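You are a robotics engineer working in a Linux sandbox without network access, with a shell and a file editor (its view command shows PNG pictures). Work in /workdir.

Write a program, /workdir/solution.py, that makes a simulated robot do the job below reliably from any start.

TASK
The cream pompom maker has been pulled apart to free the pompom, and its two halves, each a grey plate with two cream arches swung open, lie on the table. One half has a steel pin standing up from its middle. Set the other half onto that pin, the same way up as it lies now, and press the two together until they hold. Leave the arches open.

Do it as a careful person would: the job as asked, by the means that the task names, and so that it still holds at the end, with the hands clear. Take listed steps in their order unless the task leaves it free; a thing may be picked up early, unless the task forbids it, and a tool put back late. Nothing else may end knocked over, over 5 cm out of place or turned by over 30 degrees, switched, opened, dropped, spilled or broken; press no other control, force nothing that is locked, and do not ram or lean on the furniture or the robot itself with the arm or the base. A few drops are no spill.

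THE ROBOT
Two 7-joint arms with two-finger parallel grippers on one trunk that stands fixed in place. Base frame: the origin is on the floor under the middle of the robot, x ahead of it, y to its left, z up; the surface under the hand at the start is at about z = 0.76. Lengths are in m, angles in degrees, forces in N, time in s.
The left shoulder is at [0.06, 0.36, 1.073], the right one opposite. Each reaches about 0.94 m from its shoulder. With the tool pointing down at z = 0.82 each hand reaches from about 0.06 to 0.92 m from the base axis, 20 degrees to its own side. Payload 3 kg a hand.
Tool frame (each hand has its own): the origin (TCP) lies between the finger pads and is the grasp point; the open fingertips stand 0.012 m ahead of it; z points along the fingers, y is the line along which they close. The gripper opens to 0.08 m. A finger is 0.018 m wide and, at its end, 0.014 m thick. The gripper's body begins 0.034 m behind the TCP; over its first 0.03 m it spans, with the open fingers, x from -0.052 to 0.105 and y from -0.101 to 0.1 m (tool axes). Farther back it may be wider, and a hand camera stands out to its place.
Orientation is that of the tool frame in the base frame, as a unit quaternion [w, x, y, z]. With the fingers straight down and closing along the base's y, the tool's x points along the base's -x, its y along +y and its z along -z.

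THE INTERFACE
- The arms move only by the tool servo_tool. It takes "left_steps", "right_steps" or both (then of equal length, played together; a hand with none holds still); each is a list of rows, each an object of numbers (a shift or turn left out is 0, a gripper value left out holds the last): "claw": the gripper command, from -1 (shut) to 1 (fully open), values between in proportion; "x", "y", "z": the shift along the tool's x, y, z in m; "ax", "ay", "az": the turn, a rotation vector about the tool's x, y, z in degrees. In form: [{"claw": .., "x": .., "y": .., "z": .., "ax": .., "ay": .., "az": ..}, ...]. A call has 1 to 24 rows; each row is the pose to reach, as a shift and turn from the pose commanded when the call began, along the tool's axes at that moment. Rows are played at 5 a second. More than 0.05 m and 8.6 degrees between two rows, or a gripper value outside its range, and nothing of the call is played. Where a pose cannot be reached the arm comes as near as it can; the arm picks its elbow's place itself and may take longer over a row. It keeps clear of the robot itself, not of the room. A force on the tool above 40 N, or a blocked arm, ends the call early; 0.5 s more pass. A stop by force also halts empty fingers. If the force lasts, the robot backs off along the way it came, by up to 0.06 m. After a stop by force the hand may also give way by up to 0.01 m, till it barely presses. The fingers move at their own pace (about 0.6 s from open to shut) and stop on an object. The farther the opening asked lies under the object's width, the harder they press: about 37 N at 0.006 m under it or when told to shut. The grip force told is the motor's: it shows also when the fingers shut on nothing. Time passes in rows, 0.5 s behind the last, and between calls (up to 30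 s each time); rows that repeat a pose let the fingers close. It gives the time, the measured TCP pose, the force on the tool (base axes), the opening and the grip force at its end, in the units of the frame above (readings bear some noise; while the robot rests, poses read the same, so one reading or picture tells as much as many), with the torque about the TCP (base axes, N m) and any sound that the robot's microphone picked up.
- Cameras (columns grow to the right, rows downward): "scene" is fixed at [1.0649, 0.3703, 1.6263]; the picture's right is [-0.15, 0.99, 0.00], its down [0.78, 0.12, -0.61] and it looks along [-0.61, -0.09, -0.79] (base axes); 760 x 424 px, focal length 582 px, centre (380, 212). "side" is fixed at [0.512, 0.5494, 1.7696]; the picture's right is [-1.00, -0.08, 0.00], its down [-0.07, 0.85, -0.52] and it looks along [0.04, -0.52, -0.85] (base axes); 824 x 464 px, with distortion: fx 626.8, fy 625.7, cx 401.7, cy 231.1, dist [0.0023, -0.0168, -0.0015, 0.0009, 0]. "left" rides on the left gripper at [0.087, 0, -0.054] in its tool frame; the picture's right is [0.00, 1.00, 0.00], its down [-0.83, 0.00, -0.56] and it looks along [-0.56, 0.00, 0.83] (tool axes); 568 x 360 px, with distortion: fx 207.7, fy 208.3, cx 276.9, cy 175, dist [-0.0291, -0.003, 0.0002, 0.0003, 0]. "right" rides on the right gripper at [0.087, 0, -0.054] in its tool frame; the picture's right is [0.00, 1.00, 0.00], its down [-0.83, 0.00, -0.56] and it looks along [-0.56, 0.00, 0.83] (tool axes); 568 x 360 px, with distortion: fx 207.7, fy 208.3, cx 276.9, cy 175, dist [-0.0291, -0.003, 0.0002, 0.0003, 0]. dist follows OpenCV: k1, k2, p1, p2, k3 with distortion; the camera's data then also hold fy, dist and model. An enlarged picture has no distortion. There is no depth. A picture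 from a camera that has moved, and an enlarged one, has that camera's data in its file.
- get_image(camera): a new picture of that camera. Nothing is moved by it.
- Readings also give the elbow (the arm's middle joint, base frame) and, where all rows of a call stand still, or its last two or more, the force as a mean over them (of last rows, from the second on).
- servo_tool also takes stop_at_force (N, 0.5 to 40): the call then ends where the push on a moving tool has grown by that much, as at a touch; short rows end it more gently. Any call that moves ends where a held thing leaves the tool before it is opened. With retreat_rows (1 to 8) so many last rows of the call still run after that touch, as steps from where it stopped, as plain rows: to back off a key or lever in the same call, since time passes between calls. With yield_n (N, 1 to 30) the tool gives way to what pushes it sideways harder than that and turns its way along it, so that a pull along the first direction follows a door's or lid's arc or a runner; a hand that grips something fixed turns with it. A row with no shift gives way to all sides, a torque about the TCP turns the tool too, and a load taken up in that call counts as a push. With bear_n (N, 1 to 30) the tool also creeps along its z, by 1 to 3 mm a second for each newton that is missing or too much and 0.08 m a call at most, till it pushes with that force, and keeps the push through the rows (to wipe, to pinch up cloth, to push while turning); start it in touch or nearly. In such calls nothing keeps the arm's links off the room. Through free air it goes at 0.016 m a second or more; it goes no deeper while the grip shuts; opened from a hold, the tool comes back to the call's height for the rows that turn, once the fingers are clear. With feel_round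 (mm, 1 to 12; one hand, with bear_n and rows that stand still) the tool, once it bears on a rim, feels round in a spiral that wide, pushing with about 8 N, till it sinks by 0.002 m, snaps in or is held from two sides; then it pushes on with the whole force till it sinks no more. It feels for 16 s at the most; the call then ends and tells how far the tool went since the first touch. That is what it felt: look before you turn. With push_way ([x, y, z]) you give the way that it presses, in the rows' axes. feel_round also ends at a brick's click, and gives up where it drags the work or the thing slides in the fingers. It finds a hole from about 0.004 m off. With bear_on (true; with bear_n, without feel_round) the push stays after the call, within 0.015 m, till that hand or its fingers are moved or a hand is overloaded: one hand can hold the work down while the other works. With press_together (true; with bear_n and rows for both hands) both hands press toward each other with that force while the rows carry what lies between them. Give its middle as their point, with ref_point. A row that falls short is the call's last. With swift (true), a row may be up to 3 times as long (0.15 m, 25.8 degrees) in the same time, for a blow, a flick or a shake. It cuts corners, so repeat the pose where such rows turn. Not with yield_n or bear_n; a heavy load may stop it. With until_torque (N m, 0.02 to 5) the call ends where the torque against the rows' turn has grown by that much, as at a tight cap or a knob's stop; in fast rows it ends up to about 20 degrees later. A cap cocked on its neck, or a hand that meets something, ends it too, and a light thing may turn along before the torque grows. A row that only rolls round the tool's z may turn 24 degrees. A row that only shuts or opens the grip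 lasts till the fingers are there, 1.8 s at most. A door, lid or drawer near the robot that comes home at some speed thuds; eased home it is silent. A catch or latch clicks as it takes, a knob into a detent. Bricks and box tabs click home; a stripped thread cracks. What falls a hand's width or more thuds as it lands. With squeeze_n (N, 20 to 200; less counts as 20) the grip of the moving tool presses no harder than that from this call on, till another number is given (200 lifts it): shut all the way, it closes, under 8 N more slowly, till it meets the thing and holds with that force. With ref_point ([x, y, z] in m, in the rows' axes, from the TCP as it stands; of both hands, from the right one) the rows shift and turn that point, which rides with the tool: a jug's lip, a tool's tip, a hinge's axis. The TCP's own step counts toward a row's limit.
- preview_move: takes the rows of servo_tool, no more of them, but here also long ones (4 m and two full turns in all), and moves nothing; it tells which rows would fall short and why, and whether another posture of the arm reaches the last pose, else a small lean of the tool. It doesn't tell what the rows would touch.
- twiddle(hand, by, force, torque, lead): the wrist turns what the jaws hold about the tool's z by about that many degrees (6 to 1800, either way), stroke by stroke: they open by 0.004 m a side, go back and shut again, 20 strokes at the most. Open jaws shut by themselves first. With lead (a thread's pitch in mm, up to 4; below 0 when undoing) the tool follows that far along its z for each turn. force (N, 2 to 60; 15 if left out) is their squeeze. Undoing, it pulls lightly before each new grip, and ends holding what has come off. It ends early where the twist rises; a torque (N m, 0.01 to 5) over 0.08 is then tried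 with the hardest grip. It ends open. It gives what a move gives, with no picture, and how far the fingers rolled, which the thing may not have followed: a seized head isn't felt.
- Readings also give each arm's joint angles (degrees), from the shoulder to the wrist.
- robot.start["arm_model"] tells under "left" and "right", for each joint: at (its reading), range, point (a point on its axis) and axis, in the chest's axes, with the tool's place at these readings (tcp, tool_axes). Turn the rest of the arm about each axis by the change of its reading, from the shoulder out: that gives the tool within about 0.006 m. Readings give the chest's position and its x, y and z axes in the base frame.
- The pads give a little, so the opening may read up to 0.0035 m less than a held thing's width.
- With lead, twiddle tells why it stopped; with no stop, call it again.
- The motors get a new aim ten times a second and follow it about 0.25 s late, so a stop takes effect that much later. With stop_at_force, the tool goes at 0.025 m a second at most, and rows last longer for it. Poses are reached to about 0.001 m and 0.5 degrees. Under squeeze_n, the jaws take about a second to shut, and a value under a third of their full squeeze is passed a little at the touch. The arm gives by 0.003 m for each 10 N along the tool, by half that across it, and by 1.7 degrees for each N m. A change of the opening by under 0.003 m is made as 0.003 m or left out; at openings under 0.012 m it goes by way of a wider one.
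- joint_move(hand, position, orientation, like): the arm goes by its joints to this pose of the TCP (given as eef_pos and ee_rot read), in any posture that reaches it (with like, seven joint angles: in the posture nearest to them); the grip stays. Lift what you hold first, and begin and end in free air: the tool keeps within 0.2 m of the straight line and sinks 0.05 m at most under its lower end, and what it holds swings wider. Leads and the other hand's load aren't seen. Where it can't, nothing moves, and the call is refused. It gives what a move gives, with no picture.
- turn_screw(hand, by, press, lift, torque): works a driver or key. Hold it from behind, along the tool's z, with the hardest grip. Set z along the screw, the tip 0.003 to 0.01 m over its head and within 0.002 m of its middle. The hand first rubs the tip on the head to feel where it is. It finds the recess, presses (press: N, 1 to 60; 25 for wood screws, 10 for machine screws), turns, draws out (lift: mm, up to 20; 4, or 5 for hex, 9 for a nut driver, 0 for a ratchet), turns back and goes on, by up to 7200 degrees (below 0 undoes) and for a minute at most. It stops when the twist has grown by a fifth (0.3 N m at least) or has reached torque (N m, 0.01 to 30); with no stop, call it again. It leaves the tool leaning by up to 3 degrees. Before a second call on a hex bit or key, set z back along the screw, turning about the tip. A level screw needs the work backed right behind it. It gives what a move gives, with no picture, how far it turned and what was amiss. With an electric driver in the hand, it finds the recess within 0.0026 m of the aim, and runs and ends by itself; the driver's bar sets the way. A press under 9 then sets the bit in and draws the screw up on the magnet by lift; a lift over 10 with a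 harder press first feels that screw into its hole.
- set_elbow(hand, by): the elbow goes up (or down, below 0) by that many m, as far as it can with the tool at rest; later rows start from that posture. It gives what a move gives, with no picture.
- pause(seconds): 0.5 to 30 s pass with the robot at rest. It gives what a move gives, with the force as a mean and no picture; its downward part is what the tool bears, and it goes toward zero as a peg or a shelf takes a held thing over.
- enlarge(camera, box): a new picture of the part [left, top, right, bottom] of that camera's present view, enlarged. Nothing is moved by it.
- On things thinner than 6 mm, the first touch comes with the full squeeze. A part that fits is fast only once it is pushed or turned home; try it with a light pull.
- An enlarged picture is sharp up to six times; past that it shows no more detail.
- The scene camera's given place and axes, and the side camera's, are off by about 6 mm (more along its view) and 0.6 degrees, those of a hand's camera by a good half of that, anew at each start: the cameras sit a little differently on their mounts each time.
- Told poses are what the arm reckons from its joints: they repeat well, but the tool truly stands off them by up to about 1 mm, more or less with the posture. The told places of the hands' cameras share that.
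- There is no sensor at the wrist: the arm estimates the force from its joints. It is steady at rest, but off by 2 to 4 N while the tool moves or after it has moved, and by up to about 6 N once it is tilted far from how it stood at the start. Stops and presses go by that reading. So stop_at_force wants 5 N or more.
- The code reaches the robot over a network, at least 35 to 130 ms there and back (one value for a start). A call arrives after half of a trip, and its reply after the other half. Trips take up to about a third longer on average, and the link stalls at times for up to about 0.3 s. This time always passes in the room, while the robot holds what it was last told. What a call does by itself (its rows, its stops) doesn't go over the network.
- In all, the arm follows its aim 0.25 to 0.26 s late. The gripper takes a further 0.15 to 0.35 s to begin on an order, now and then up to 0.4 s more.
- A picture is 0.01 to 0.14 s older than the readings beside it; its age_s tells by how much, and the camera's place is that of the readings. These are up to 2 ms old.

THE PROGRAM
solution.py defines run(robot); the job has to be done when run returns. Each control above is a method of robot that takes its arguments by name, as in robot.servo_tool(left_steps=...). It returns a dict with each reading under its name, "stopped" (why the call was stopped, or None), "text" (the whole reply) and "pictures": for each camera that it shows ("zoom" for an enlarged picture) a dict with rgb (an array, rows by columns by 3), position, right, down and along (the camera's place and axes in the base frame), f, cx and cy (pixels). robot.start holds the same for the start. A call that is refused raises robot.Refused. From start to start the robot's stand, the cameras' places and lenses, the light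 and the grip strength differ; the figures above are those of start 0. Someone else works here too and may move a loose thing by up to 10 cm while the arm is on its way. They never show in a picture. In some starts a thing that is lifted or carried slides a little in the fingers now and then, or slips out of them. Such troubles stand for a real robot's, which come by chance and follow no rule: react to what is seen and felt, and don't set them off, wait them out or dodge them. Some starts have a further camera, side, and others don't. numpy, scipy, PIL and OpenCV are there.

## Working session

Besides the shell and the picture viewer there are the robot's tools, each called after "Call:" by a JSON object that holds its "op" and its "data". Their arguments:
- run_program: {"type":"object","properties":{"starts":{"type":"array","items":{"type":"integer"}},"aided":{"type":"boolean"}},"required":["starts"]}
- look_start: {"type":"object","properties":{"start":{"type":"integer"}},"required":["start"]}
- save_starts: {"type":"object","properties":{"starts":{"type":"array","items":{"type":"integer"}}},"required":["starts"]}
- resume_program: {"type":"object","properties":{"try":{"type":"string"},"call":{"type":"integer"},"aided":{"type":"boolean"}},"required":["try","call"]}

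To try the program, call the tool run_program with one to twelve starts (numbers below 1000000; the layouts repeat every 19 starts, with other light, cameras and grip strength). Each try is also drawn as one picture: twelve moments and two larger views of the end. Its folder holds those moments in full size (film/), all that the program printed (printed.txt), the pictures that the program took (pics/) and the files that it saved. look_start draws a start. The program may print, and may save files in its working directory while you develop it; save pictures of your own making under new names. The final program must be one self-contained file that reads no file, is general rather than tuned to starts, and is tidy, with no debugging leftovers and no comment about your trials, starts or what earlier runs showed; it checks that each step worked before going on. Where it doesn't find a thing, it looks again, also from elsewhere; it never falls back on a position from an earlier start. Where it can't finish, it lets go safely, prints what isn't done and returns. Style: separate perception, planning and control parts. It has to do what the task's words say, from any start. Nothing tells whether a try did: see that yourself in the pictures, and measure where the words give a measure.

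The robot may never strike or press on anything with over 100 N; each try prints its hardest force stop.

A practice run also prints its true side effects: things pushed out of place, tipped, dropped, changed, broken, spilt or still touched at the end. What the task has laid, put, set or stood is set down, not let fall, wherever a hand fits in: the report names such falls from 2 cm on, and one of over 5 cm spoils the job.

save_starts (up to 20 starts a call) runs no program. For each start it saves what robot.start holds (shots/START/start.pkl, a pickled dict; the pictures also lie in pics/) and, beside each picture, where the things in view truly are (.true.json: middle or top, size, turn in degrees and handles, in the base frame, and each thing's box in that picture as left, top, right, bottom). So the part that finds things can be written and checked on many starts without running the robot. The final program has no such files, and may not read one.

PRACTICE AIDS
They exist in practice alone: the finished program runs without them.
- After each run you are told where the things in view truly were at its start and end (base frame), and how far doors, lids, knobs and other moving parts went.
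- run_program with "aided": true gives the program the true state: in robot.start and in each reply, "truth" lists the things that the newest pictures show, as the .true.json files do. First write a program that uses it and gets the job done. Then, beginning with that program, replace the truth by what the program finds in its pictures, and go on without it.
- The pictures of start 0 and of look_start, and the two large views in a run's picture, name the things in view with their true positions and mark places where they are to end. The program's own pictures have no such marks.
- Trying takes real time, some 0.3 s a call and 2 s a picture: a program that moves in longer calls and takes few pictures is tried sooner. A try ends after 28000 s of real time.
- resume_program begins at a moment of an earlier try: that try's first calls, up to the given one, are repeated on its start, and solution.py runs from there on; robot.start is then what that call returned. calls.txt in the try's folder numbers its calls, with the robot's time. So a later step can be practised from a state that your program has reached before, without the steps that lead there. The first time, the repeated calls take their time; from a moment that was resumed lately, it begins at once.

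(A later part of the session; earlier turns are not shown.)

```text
41 0.3s U 1.42 e13 h0 | L 0.96 e7 h-1 | ?? 0.26 [0.968 0.494] | ?? 0.24 [ 0.842 -0.658] | ?? 0.24 [ 0.64  -0.566] | ?? 0.22 [0.966 0.014] | ?? 0.17 [0.852 0.582] | ?? 0.16 [ 1.004 -0.57 ] | ?? 0.16 [ 0.55  -0.404] | ?? 0.16 [0.308 0.296] | ?? 0.15 [ 0.76 -0.7 ] | ?? 0.14 [0.612 0.464] | ?? 0.13 [ 0.93  -0.128] | ?? 0.12 [0.326 0.498] | ?? 0.11 [0.848 0.098] | ?? 0.11 [0.89  0.116] | ?? 0.10 [0.624 0.614] | ?? 0.10 [0.97  0.608] | ?? 0.09 [ 0.31 -0.43] | ?? 0.09 [0.338 0.334] | ?? 0.08 [0.32  0.394] | ?? 0.08 [ 0.316 -0.566] | ?? 0.07 [ 0.37  -0.438] | ?? 0.07 [ 0.942 -0.274] | ?? 0.07 [1.032 0.108] | ?? 0.07 [ 0.924 -0.238] | ?? 0.07 [1.014 0.244] | ?? 0.06 [0.944 0.11 ] | ?? 0.05 [1.1   0.498] | ?? 0.05 [0.312 0.57 ]
42 0.3s U 1.31 e6 h0 | L 1.15 e9 h-1 | ?? 0.37 [0.972 0.07 ] | ?? 0.31 [ 0.684 -0.614] | ?? 0.26 [1.03 0.45] | ?? 0.24 [0.958 0.518] | ?? 0.19 [ 0.714 -0.65 ] | ?? 0.19 [ 0.278 -0.468] | ?? 0.19 [0.928 0.49 ] | ?? 0.18 [1.038 0.008] | ?? 0.18 [ 0.818 -0.386] | ?? 0.17 [ 0.906 -0.412] | ?? 0.17 [ 0.992 -0.184] | ?? 0.16 [1.018 0.532] | ?? 0.16 [0.928 0.074] | ?? 0.16 [ 0.886 -0.36 ] | ?? 0.15 [ 0.926 -0.478] | ?? 0.15 [ 0.738 -0.616] | ?? 0.14 [0.318 0.02 ] | ?? 0.14 [1.1   0.314] | ?? 0.13 [0.676 0.574] | ?? 0.12 [1.06  0.592] | ?? 0.12 [ 0.958 -0.008] | ?? 0.12 [0.902 0.03 ] | ?? 0.12 [0.664 0.434] | ?? 0.12 [ 0.756 -0.7  ] | ?? 0.10 [0.328 0.182] | ?? 0.10 [0.958 0.366] | ?? 0.10 [ 0.926 -0.7  ] | ?? 0.09 [ 1.014 -0.05 ] | ?? 0.09 [0.988 0.566] | ?? 0.09 [ 0.614 -0.532] | ?? 0.08 [ 0.99 -0.31] | ?? 0.08 [0.96  0.436] | ?? 0.06 [1.062 0.382] | ?? 0.04 [ 1.018 -0.7  ]
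43 0.4s U 1.26 e11 h0 | L 0.79 e17 h2 | ?? 0.25 [ 0.908 -0.414] | ?? 0.22 [1.028 0.004] | ?? 0.18 [ 0.742 -0.582] | L 0.16 e28 h-1 | ?? 0.16 [ 0.958 -0.48 ] | ?? 0.15 [ 1.032 -0.182] | ?? 0.15 [0.73  0.564] | ?? 0.15 [ 0.802 -0.7  ] | ?? 0.14 [0.948 0.522] | ?? 0.14 [ 0.918 -0.016] | ?? 0.13 [ 1.002 -0.524] | ?? 0.12 [ 0.676 -0.428] | ?? 0.12 [ 0.792 -0.602] | ?? 0.10 [0.718 0.424] | ?? 0.09 [0.974 0.488] | ?? 0.09 [ 1.036 -0.312] | ?? 0.09 [ 0.99 -0.01] | ?? 0.09 [0.876 0.486] | ?? 0.09 [ 0.98  -0.064] | ?? 0.07 [ 0.41  -0.564] | ?? 0.07 [ 1.002 -0.7  ] | ?? 0.07 [0.25 0.22] | ?? 0.07 [1.1  0.18] | ?? 0.06 [ 0.908 -0.7  ] | ?? 0.06 [ 0.282 -0.5  ] | ?? 0.05 [1.1   0.368] | ?? 0.05 [1.032 0.484] | ?? 0.04 [1.1   0.454]
44 0.4s U 1.58 e6 h0 | L 1.07 e10 h-1 | ?? 0.28 [ 0.63  -0.582] | ?? 0.23 [0.924 0.028] | ?? 0.22 [0.884 0.56 ] | ?? 0.21 [ 0.934 -0.134] | ?? 0.21 [0.884 0.112] | ?? 0.18 [0.948 0.494] | ?? 0.17 [0.926 0.168] | ?? 0.16 [ 0.96  -0.674] | ?? 0.13 [1.    0.054] | ?? 0.12 [0.626 0.618] | ?? 0.12 [ 0.548 -0.424] | ?? 0.12 [ 0.712 -0.67 ] | ?? 0.12 [ 0.552 -0.504] | ?? 0.11 [ 0.862 -0.484] | ?? 0.11 [0.952 0.56 ] | ?? 0.10 [ 0.934 -0.264] | ?? 0.10 [0.612 0.46 ] | ?? 0.10 [ 0.66  -0.616] | ?? 0.09 [0.58 0.5 ] | ?? 0.08 [1.07  0.296] | ?? 0.08 [0.594 0.648] | ?? 0.08 [1.088 0.49 ] | ?? 0.07 [0.938 0.124] | ?? 0.07 [0.952 0.646] | ?? 0.07 [0.87  0.062] | ?? 0.06 [1.04  0.262] | ?? 0.06 [ 0.998 -0.576] | ?? 0.05 [ 0.862 -0.692] | ?? 0.05 [1.044 0.058] | ?? 0.05 [1.1   0.432]
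45 0.4s U 1.42 e6 h0 | L 0.89 e10 h2 | ?? 0.31 [ 0.688 -0.616] | ?? 0.20 [ 0.764 -0.06 ] | ?? 0.20 [ 0.988 -0.184] | ?? 0.19 [ 0.292 -0.114] | ?? 0.18 [0.692 0.6  ] | ?? 0.15 [0.822 0.408] | ?? 0.14 [ 0.604 -0.458] | ?? 0.14 [ 0.874 -0.048] | ?? 0.11 [0.98  0.024] | ?? 0.11 [0.762 0.424] | ?? 0.11 [ 0.756 -0.7  ] | ?? 0.11 [0.306 0.076] | ?? 0.10 [1.1   0.458] | ?? 0.10 [ 0.98  -0.296] | ?? 0.10 [0.674 0.426] | ?? 0.10 [ 0.68  -0.668] | ?? 0.09 [ 0.83  -0.056] | ?? 0.09 [0.958 0.07 ] | ?? 0.09 [0.872 0.406] | ?? 0.08 [ 1.048 -0.61 ] | ?? 0.08 [ 1.01  -0.066] | ?? 0.07 [1.026 0.12 ] | ?? 0.07 [1.1   0.178] | ?? 0.06 [0.25  0.074] | ?? 0.06 [ 0.914 -0.7  ] | ?? 0.06 [ 0.942 -0.534] | ?? 0.05 [ 1.07  -0.172] | ?? 0.05 [ 0.25  -0.178] | ?? 0.05 [0.298 0.342] | ?? 0.05 [ 0.25  -0.028] | ?? 0.05 [1.1   0.014] | ?? 0.04 [ 0.846 -0.7  ]
46 0.4s U 1.10 e4 h-3 | L 0.68 e11 h-1 | ?? 0.58 [0.942 0.514] | ?? 0.44 [0.932 0.   ] | ?? 0.35 [0.964 0.044] | ?? 0.24 [ 0.79  -0.504] | ?? 0.23 [ 0.696 -0.424] | ?? 0.22 [ 0.816 -0.43 ] | ?? 0.21 [ 0.77  -0.436] | ?? 0.21 [1.032 0.046] | ?? 0.19 [0.692 0.554] | ?? 0.17 [0.94  0.586] | ?? 0.15 [0.732 0.566] | ?? 0.15 [1.002 0.528] | ?? 0.12 [ 0.75  -0.608] | ?? 0.12 [0.932 0.09 ] | ?? 0.12 [ 1.02  -0.302] | ?? 0.11 [ 0.65 -0.46] | ?? 0.11 [ 0.754 -0.548] | ?? 0.10 [1.076 0.428] | ?? 0.10 [ 1.026 -0.19 ] | ?? 0.09 [0.678 0.41 ] | ?? 0.09 [1.048 0.548] | ?? 0.09 [ 0.79 -0.7 ] | ?? 0.09 [0.882 0.092] | ?? 0.07 [ 0.772 -0.008] | ?? 0.07 [ 0.734 -0.392] | ?? 0.07 [ 0.752 -0.65 ] | ?? 0.07 [0.718 0.416] | ?? 0.06 [1.058 0.122] | ?? 0.06 [1.1   0.354] | ?? 0.06 [ 0.666 -0.686] | ?? 0.06 [ 1.1   -0.116]
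47 0.3s U 1.41 e7 h0 | L 0.73 e7 h-1 | ?? 0.25 [0.872 0.04 ] | ?? 0.17 [0.922 0.56 ] | ?? 0.15 [ 0.936 -0.136] | ?? 0.15 [0.988 0.58 ] | ?? 0.15 [0.628 0.622] | ?? 0.14 [0.868 0.1  ] | ?? 0.14 [0.586 0.472] | ?? 0.14 [0.842 0.592] | ?? 0.13 [0.86  0.552] | ?? 0.13 [ 0.666 -0.568] | ?? 0.12 [0.94  0.036] | ?? 0.11 [ 0.854 -0.45 ] | ?? 0.09 [0.964 0.494] | ?? 0.09 [ 0.972 -0.536] | ?? 0.09 [ 0.94  -0.242] | ?? 0.08 [ 0.72 -0.7 ] | ?? 0.08 [ 0.864 -0.012] | ?? 0.07 [0.84  0.062] | ?? 0.07 [ 0.372 -0.616] | ?? 0.06 [ 0.334 -0.36 ] | ?? 0.06 [ 0.88  -0.664] | ?? 0.06 [ 0.67  -0.616] | ?? 0.06 [ 0.388 -0.38 ] | ?? 0.06 [0.914 0.638] | ?? 0.05 [ 0.424 -0.368] | ?? 0.05 [1.1   0.498] | ?? 0.04 [0.266 0.474]
48 0.3s U 1.52 e2 h0 | L 1.12 e2 h-1 | ?? 0.46 [1.004 0.496] | ?? 0.20 [ 0.596 -0.464] | ?? 0.19 [0.66  0.422] | ?? 0.18 [0.672 0.572] | ?? 0.17 [ 1.07  -0.352] | ?? 0.17 [ 0.7  -0.63] | ?? 0.16 [ 1.    -0.198] | ?? 0.16 [ 0.956 -0.264] | ?? 0.15 [0.986 0.438] | ?? 0.15 [ 1.1  -0.38] | ?? 0.14 [1.052 0.106] | ?? 0.14 [ 0.9   -0.508] | ?? 0.14 [0.988 0.046] | ?? 0.12 [0.97 0.08] | ?? 0.11 [ 0.638 -0.46 ] | ?? 0.11 [ 0.992 -0.154] | ?? 0.11 [1.    0.534] | ?? 0.10 [ 0.598 -0.548] | ?? 0.10 [ 0.986 -0.03 ] | ?? 0.09 [ 1.042 -0.608] | ?? 0.09 [ 0.986 -0.308] | ?? 0.09 [ 0.714 -0.7  ] | ?? 0.07 [1.1   0.444] | ?? 0.07 [1.044 0.008] | ?? 0.06 [1.1   0.194]
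49 0.3s U 1.34 e2 h0 | L 0.72 e6 h2 | ?? 0.31 [0.876 0.534] | ?? 0.24 [0.928 0.528] | ?? 0.23 [ 0.758 -0.624] | ?? 0.22 [0.93  0.082] | ?? 0.22 [0.742 0.59 ] | ?? 0.18 [ 0.954 -0.472] | ?? 0.16 [ 0.76  -0.698] | ?? 0.15 [1.004 0.04 ] | ?? 0.15 [ 0.654 -0.464] | ?? 0.14 [1.072 0.568] | ?? 0.14 [ 1.046 -0.188] | ?? 0.14 [0.782 0.52 ] | ?? 0.13 [1.1   0.082] | ?? 0.11 [0.728 0.42 ] | ?? 0.11 [1.006 0.366] | ?? 0.10 [0.782 0.094] | ?? 0.09 [1.062 0.124] | ?? 0.08 [ 0.952 -0.426] | ?? 0.08 [ 1.004 -0.53 ] | ?? 0.08 [ 1.038 -0.308] | ?? 0.07 [ 1.048 -0.552] | ?? 0.06 [ 1.1   -0.606] | ?? 0.05 [0.89 0.01]
50 0.4s U 1.35 e4 h0 | L 0.93 e12 h-1 | ?? 0.25 [0.892 0.002] | ?? 0.23 [ 0.674 -0.582] | ?? 0.21 [ 0.922 -0.15 ] | ?? 0.21 [0.968 0.512] | ?? 0.19 [0.81 0.08] | ?? 0.19 [1.07  0.494] | ?? 0.15 [0.866 0.056] | ?? 0.14 [0.61 0.47] | ?? 0.13 [0.902 0.548] | ?? 0.12 [0.868 0.48 ] | ?? 0.11 [ 0.934 -0.25 ] | ?? 0.10 [ 1.082 -0.016] | ?? 0.09 [ 0.38 -0.51] | ?? 0.09 [0.624 0.616] | ?? 0.09 [ 0.722 -0.7  ] | ?? 0.09 [ 0.562 -0.412] | ?? 0.09 [0.3   0.168] | ?? 0.08 [0.996 0.124] | ?? 0.08 [ 0.668 -0.652] | ?? 0.07 [0.25  0.198] | ?? 0.07 [ 1.002 -0.536] | ?? 0.07 [ 0.968 -0.034] | ?? 0.07 [ 0.86 -0.66] | ?? 0.07 [0.25  0.106] | ?? 0.07 [0.302 0.334] | ?? 0.07 [0.25 0.3 ] | ?? 0.06 [0.25 0.39] | ?? 0.06 [0.95  0.112] | ?? 0.05 [ 0.82 -0.7 ] | ?? 0.05 [0.25  0.152]
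51 0.4s U 1.37 e7 h0 | L 0.87 e6 h-1 | ?? 0.29 [0.76  0.054] | ?? 0.24 [0.686 0.574] | ?? 0.23 [ 0.988 -0.192] | ?? 0.16 [0.908 0.506] | ?? 0.16 [ 1.   -0.33] | ?? 0.15 [ 0.888 -0.526] | ?? 0.15 [ 0.946 -0.022] | ?? 0.14 [ 1.076 -0.028] | ?? 0.14 [0.906 0.02 ] | ?? 0.13 [ 0.608 -0.46 ] | ?? 0.13 [0.85 0.02] | ?? 0.11 [1.014 0.536] | ?? 0.11 [0.674 0.426] | ?? 0.11 [ 0.72  -0.614] | ?? 0.10 [ 0.97  -0.062] | ?? 0.10 [0.83  0.508] | ?? 0.10 [0.948 0.402] | ?? 0.10 [ 0.746 -0.7  ] | ?? 0.09 [0.854 0.554] | ?? 0.08 [0.648 0.454] | ?? 0.08 [1.1   0.478] | ?? 0.07 [ 0.864 -0.06 ] | ?? 0.07 [1.    0.008] | ?? 0.07 [0.75  0.446] | ?? 0.07 [ 1.036 -0.364] | ?? 0.07 [1.062 0.134] | ?? 0.06 [ 0.922 -0.7  ] | ?? 0.06 [ 1.016 -0.622] | ?? 0.06 [ 0.902 -0.044] | ?? 0.06 [1.1   0.656] | ?? 0.05 [1.1   0.128] | ?? 0.04 [ 0.856 -0.7  ]
52 0.4s U 1.24 e7 h0 | L 0.96 e14 h-1 | ?? 0.39 [0.738 0.576] | ?? 0.25 [0.776 0.044] | ?? 0.25 [0.918 0.034] | ?? 0.25 [0.868 0.488] | ?? 0.24 [0.872 0.034] | ?? 0.20 [ 0.904 -0.502] | ?? 0.19 [1.012 0.068] | ?? 0.16 [ 1.006 -0.614] | ?? 0.15 [0.916 0.474] | ?? 0.15 [ 1.036 -0.184] | ?? 0.15 [0.806 0.484] | ?? 0.13 [ 0.958 -0.584] | ?? 0.13 [ 0.652 -0.46 ] | ?? 0.12 [ 0.9   -0.022] | ?? 0.11 [ 0.25  -0.178] | ?? 0.11 [0.726 0.416] | ?? 0.11 [ 0.764 -0.612] | ?? 0.11 [0.704 0.562] | ?? 0.10 [0.284 0.428] | ?? 0.10 [ 1.034 -0.312] | ?? 0.08 [0.686 0.424] | ?? 0.08 [ 1.018 -0.014] | ?? 0.08 [0.25  0.546] | ?? 0.06 [ 0.282 -0.366] | ?? 0.06 [0.328 0.404] | ?? 0.06 [0.272 0.664] | ?? 0.04 [ 0.912 -0.7  ]
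53 0.4s U 1.30 e4 h0 | L 1.00 e11 h2 | ?? 0.31 [0.932 0.108] | ?? 0.23 [0.944 0.044] | ?? 0.23 [0.992 0.546] | ?? 0.19 [1.01  0.438] | ?? 0.17 [ 0.742 -0.7  ] | ?? 0.16 [ 0.982 -0.184] | ?? 0.16 [ 0.666 -0.618] | ?? 0.16 [ 0.716 -0.64 ] | ?? 0.16 [1.008 0.514] | ?? 0.16 [ 0.602 -0.456] | ?? 0.15 [0.904 0.066] | ?? 0.15 [0.968 0.592] | ?? 0.14 [0.672 0.574] | ?? 0.12 [0.904 0.56 ] | ?? 0.12 [0.986 0.01 ] | ?? 0.12 [1.1  0.63] | ?? 0.12 [0.996 0.114] | ?? 0.10 [0.658 0.41 ] | ?? 0.10 [ 0.828 -0.464] | ?? 0.10 [1.01  0.046] | ?? 0.10 [1.1   0.448] | ?? 0.09 [ 0.944 -0.596] | ?? 0.09 [ 0.942 -0.014] | ?? 0.09 [ 0.978 -0.082] | ?? 0.08 [1.1   0.306] | ?? 0.08 [ 1.026 -0.03 ] | ?? 0.08 [1.044 0.638] | ?? 0.07 [ 0.992 -0.336] | ?? 0.07 [1.098 0.058] | ?? 0.07 [0.9   0.604] | ?? 0.07 [ 0.978 -0.296] | ?? 0.06 [ 0.858 -0.7  ] | ?? 0.05 [ 0.918 -0.7  ] | ?? 0.05 [0.954 0.424] | ?? 0.04 [ 1.07  -0.102]
54 0.4s U 1.36 e4 h3 | L 0.84 e3 h-1 | ?? 0.45 [0.734 0.58 ] | ?? 0.26 [0.926 0.49 ] | ?? 0.22 [0.796 0.502] | ?? 0.18 [0.762 0.02 ] | ?? 0.17 [0.778 0.06 ] | ?? 0.17 [0.918 0.006] | ?? 0.16 [0.87  0.504] | ?? 0.15 [0.72  0.424] | ?? 0.14 [0.86  0.006] | ?? 0.13 [ 0.396 -0.546] | ?? 0.13 [ 1.032 -0.192] | ?? 0.13 [ 0.928 -0.488] | ?? 0.12 [ 0.664 -0.544] | ?? 0.12 [ 0.654 -0.462] | ?? 0.12 [0.288 0.474] | ?? 0.11 [ 0.996 -0.7  ] | ?? 0.09 [ 0.288 -0.264] | ?? 0.09 [ 0.408 -0.242] | ?? 0.09 [ 0.764 -0.608] | ?? 0.09 [ 1.026 -0.296] | ?? 0.08 [ 0.932 -0.04 ] | ?? 0.08 [ 0.434 -0.452] | ?? 0.08 [0.25  0.282] | ?? 0.08 [ 0.864 -0.066] | ?? 0.07 [0.25  0.382] | ?? 0.07 [0.25 0.55] | ?? 0.06 [ 0.904 -0.7  ] | ?? 0.06 [ 0.3   -0.606] | ?? 0.06 [ 0.358 -0.094] | ?? 0.06 [ 0.446 -0.282] | ?? 0.05 [0.308 0.31 ] | ?? 0.05 [ 1.026 -0.586] | ?? 0.05 [ 0.43  -0.356] | ?? 0.05 [ 1.026 -0.038]
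55 0.4s U 1.47 e8 h0 | L 0.82 e4 h-1 | ?? 0.32 [0.996 0.084] | ?? 0.28 [0.962 0.032] | ?? 0.24 [0.69  0.556] | ?? 0.22 [1.02 0.12] | ?? 0.22 [ 0.934 -0.002] | ?? 0.18 [0.936 0.57 ] | ?? 0.18 [1.034 0.526] | ?? 0.17 [0.732 0.578] | ?? 0.17 [ 0.666 -0.536] | ?? 0.17 [ 1.044 -0.188] | ?? 0.16 [ 0.89  -0.484] | ?? 0.13 [ 0.66  -0.466] | ?? 0.10 [0.962 0.534] | ?? 0.09 [0.718 0.426] | ?? 0.09 [1.022 0.038] | ?? 0.09 [0.858 0.526] | ?? 0.08 [ 0.772 -0.618] | ?? 0.08 [ 1.038 -0.298] | ?? 0.08 [0.342 0.458] | ?? 0.07 [0.318 0.26 ] | ?? 0.07 [0.674 0.428] | ?? 0.07 [ 1.022 -0.6  ] | ?? 0.07 [0.366 0.3  ] | ?? 0.07 [0.316 0.534] | ?? 0.05 [0.344 0.362]
56 0.4s U 1.43 e6 h-3 | L 0.88 e14 h-1 | ?? 0.42 [0.738 0.58 ] | ?? 0.42 [0.82  0.506] | ?? 0.32 [0.968 0.198] | ?? 0.24 [0.942 0.48 ] | ?? 0.22 [ 0.768 -0.036] | ?? 0.20 [ 0.908 -0.094] | ?? 0.16 [ 0.836 -0.43 ] | ?? 0.14 [ 1.048 -0.19 ] | ?? 0.13 [0.724 0.43 ] | ?? 0.13 [ 0.962 -0.09 ] | ?? 0.13 [ 0.762 -0.626] | ?? 0.13 [ 0.672 -0.542] | ?? 0.12 [ 0.862 -0.398] | ?? 0.12 [ 0.768 -0.554] | ?? 0.10 [ 0.65  -0.462] | ?? 0.10 [1.1  0.37] | ?? 0.10 [0.9   0.162] | ?? 0.09 [0.876 0.562] | ?? 0.08 [0.686 0.418] | ?? 0.07 [ 0.94  -0.054] | ?? 0.07 [ 0.882 -0.134] | ?? 0.06 [1.018 0.43 ] | ?? 0.06 [1.09  0.582] | ?? 0.06 [ 1.044 -0.304] | ?? 0.06 [ 0.76 -0.7 ] | ?? 0.05 [ 1.1 -0.7]
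57 0.4s U 1.41 e4 h0 | L 0.91 e10 h-1 | ?? 0.30 [ 0.638 -0.56 ] | ?? 0.22 [0.868 0.562] | ?? 0.22 [0.986 0.172] | ?? 0.21 [0.98  0.496] | ?? 0.20 [0.932 0.56 ] | ?? 0.19 [ 0.666 -0.588] | ?? 0.18 [0.88  0.132] | ?? 0.17 [ 0.94  -0.138] | ?? 0.17 [0.826 0.104] | ?? 0.15 [0.922 0.082] | ?? 0.14 [ 0.558 -0.406] | ?? 0.14 [0.874 0.512] | ?? 0.14 [0.97  0.064] | ?? 0.12 [0.576 0.458] | ?? 0.12 [0.898 0.048] | ?? 0.12 [ 0.562 -0.484] | ?? 0.12 [ 0.83 -0.7 ] | ?? 0.11 [0.61  0.468] | ?? 0.11 [0.622 0.62 ] | ?? 0.11 [ 0.938 -0.266] | ?? 0.11 [0.988 0.556] | ?? 0.11 [0.854 0.442] | ?? 0.09 [ 0.936 -0.65 ] | ?? 0.09 [1.016 0.094] | ?? 0.09 [ 0.842 -0.456] | ?? 0.08 [0.898 0.482] | ?? 0.07 [1.042 0.544] | ?? 0.07 [0.95  0.128] | ?? 0.06 [ 1.1   -0.488] | ?? 0.06 [1.094 0.052] | ?? 0.05 [0.254 0.426] | ?? 0.05 [1.098 0.502] | ?? 0.05 [1.046 0.224] | ?? 0.05 [0.932 0.524]
58 0.4s U 1.22 e20 h-3 | L 0.99 e4 h-1 | ?? 0.36 [0.994 0.496] | ?? 0.29 [1.002 0.062] | ?? 0.22 [ 0.278 -0.57 ] | ?? 0.20 [ 0.926 -0.072] | ?? 0.19 [ 0.274 -0.296] | ?? 0.19 [0.934 0.49 ] | ?? 0.17 [ 0.84  -0.074] | ?? 0.16 [1.044 0.004] | ?? 0.15 [0.958 0.066] | ?? 0.15 [1.1   0.654] | ?? 0.15 [ 0.708 -0.614] | ?? 0.14 [1.016 0.438] | ?? 0.14 [ 0.716 -0.7  ] | ?? 0.14 [ 0.974 -0.006] | ?? 0.13 [ 0.988 -0.192] | ?? 0.13 [1.038 0.502] | ?? 0.12 [ 0.604 -0.458] | ?? 0.11 [0.662 0.412] | ?? 0.11 [0.676 0.572] | ?? 0.10 [0.93  0.024] | ?? 0.10 [ 0.99  -0.326] | ?? 0.10 [ 0.93 -0.7 ] | ?? 0.10 [ 0.842 -0.46 ] | ?? 0.09 [0.25  0.358] | ?? 0.09 [ 0.352 -0.322] | ?? 0.08 [0.616 0.44 ] | ?? 0.08 [1.1  0.47] | ?? 0.08 [ 0.282 -0.524] | ?? 0.07 [ 1.034 -0.058] | ?? 0.07 [ 0.592 -0.508] | ?? 0.07 [ 0.942 -0.604] | ?? 0.06 [0.32  0.352] | ?? 0.06 [ 0.25 -0.6 ] | ?? 0.06 [0.25  0.566] | ?? 0.05 [1.078 0.15 ] | ?? 0.05 [ 0.35  -0.468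] | ?? 0.04 [ 0.284 -0.408]
```

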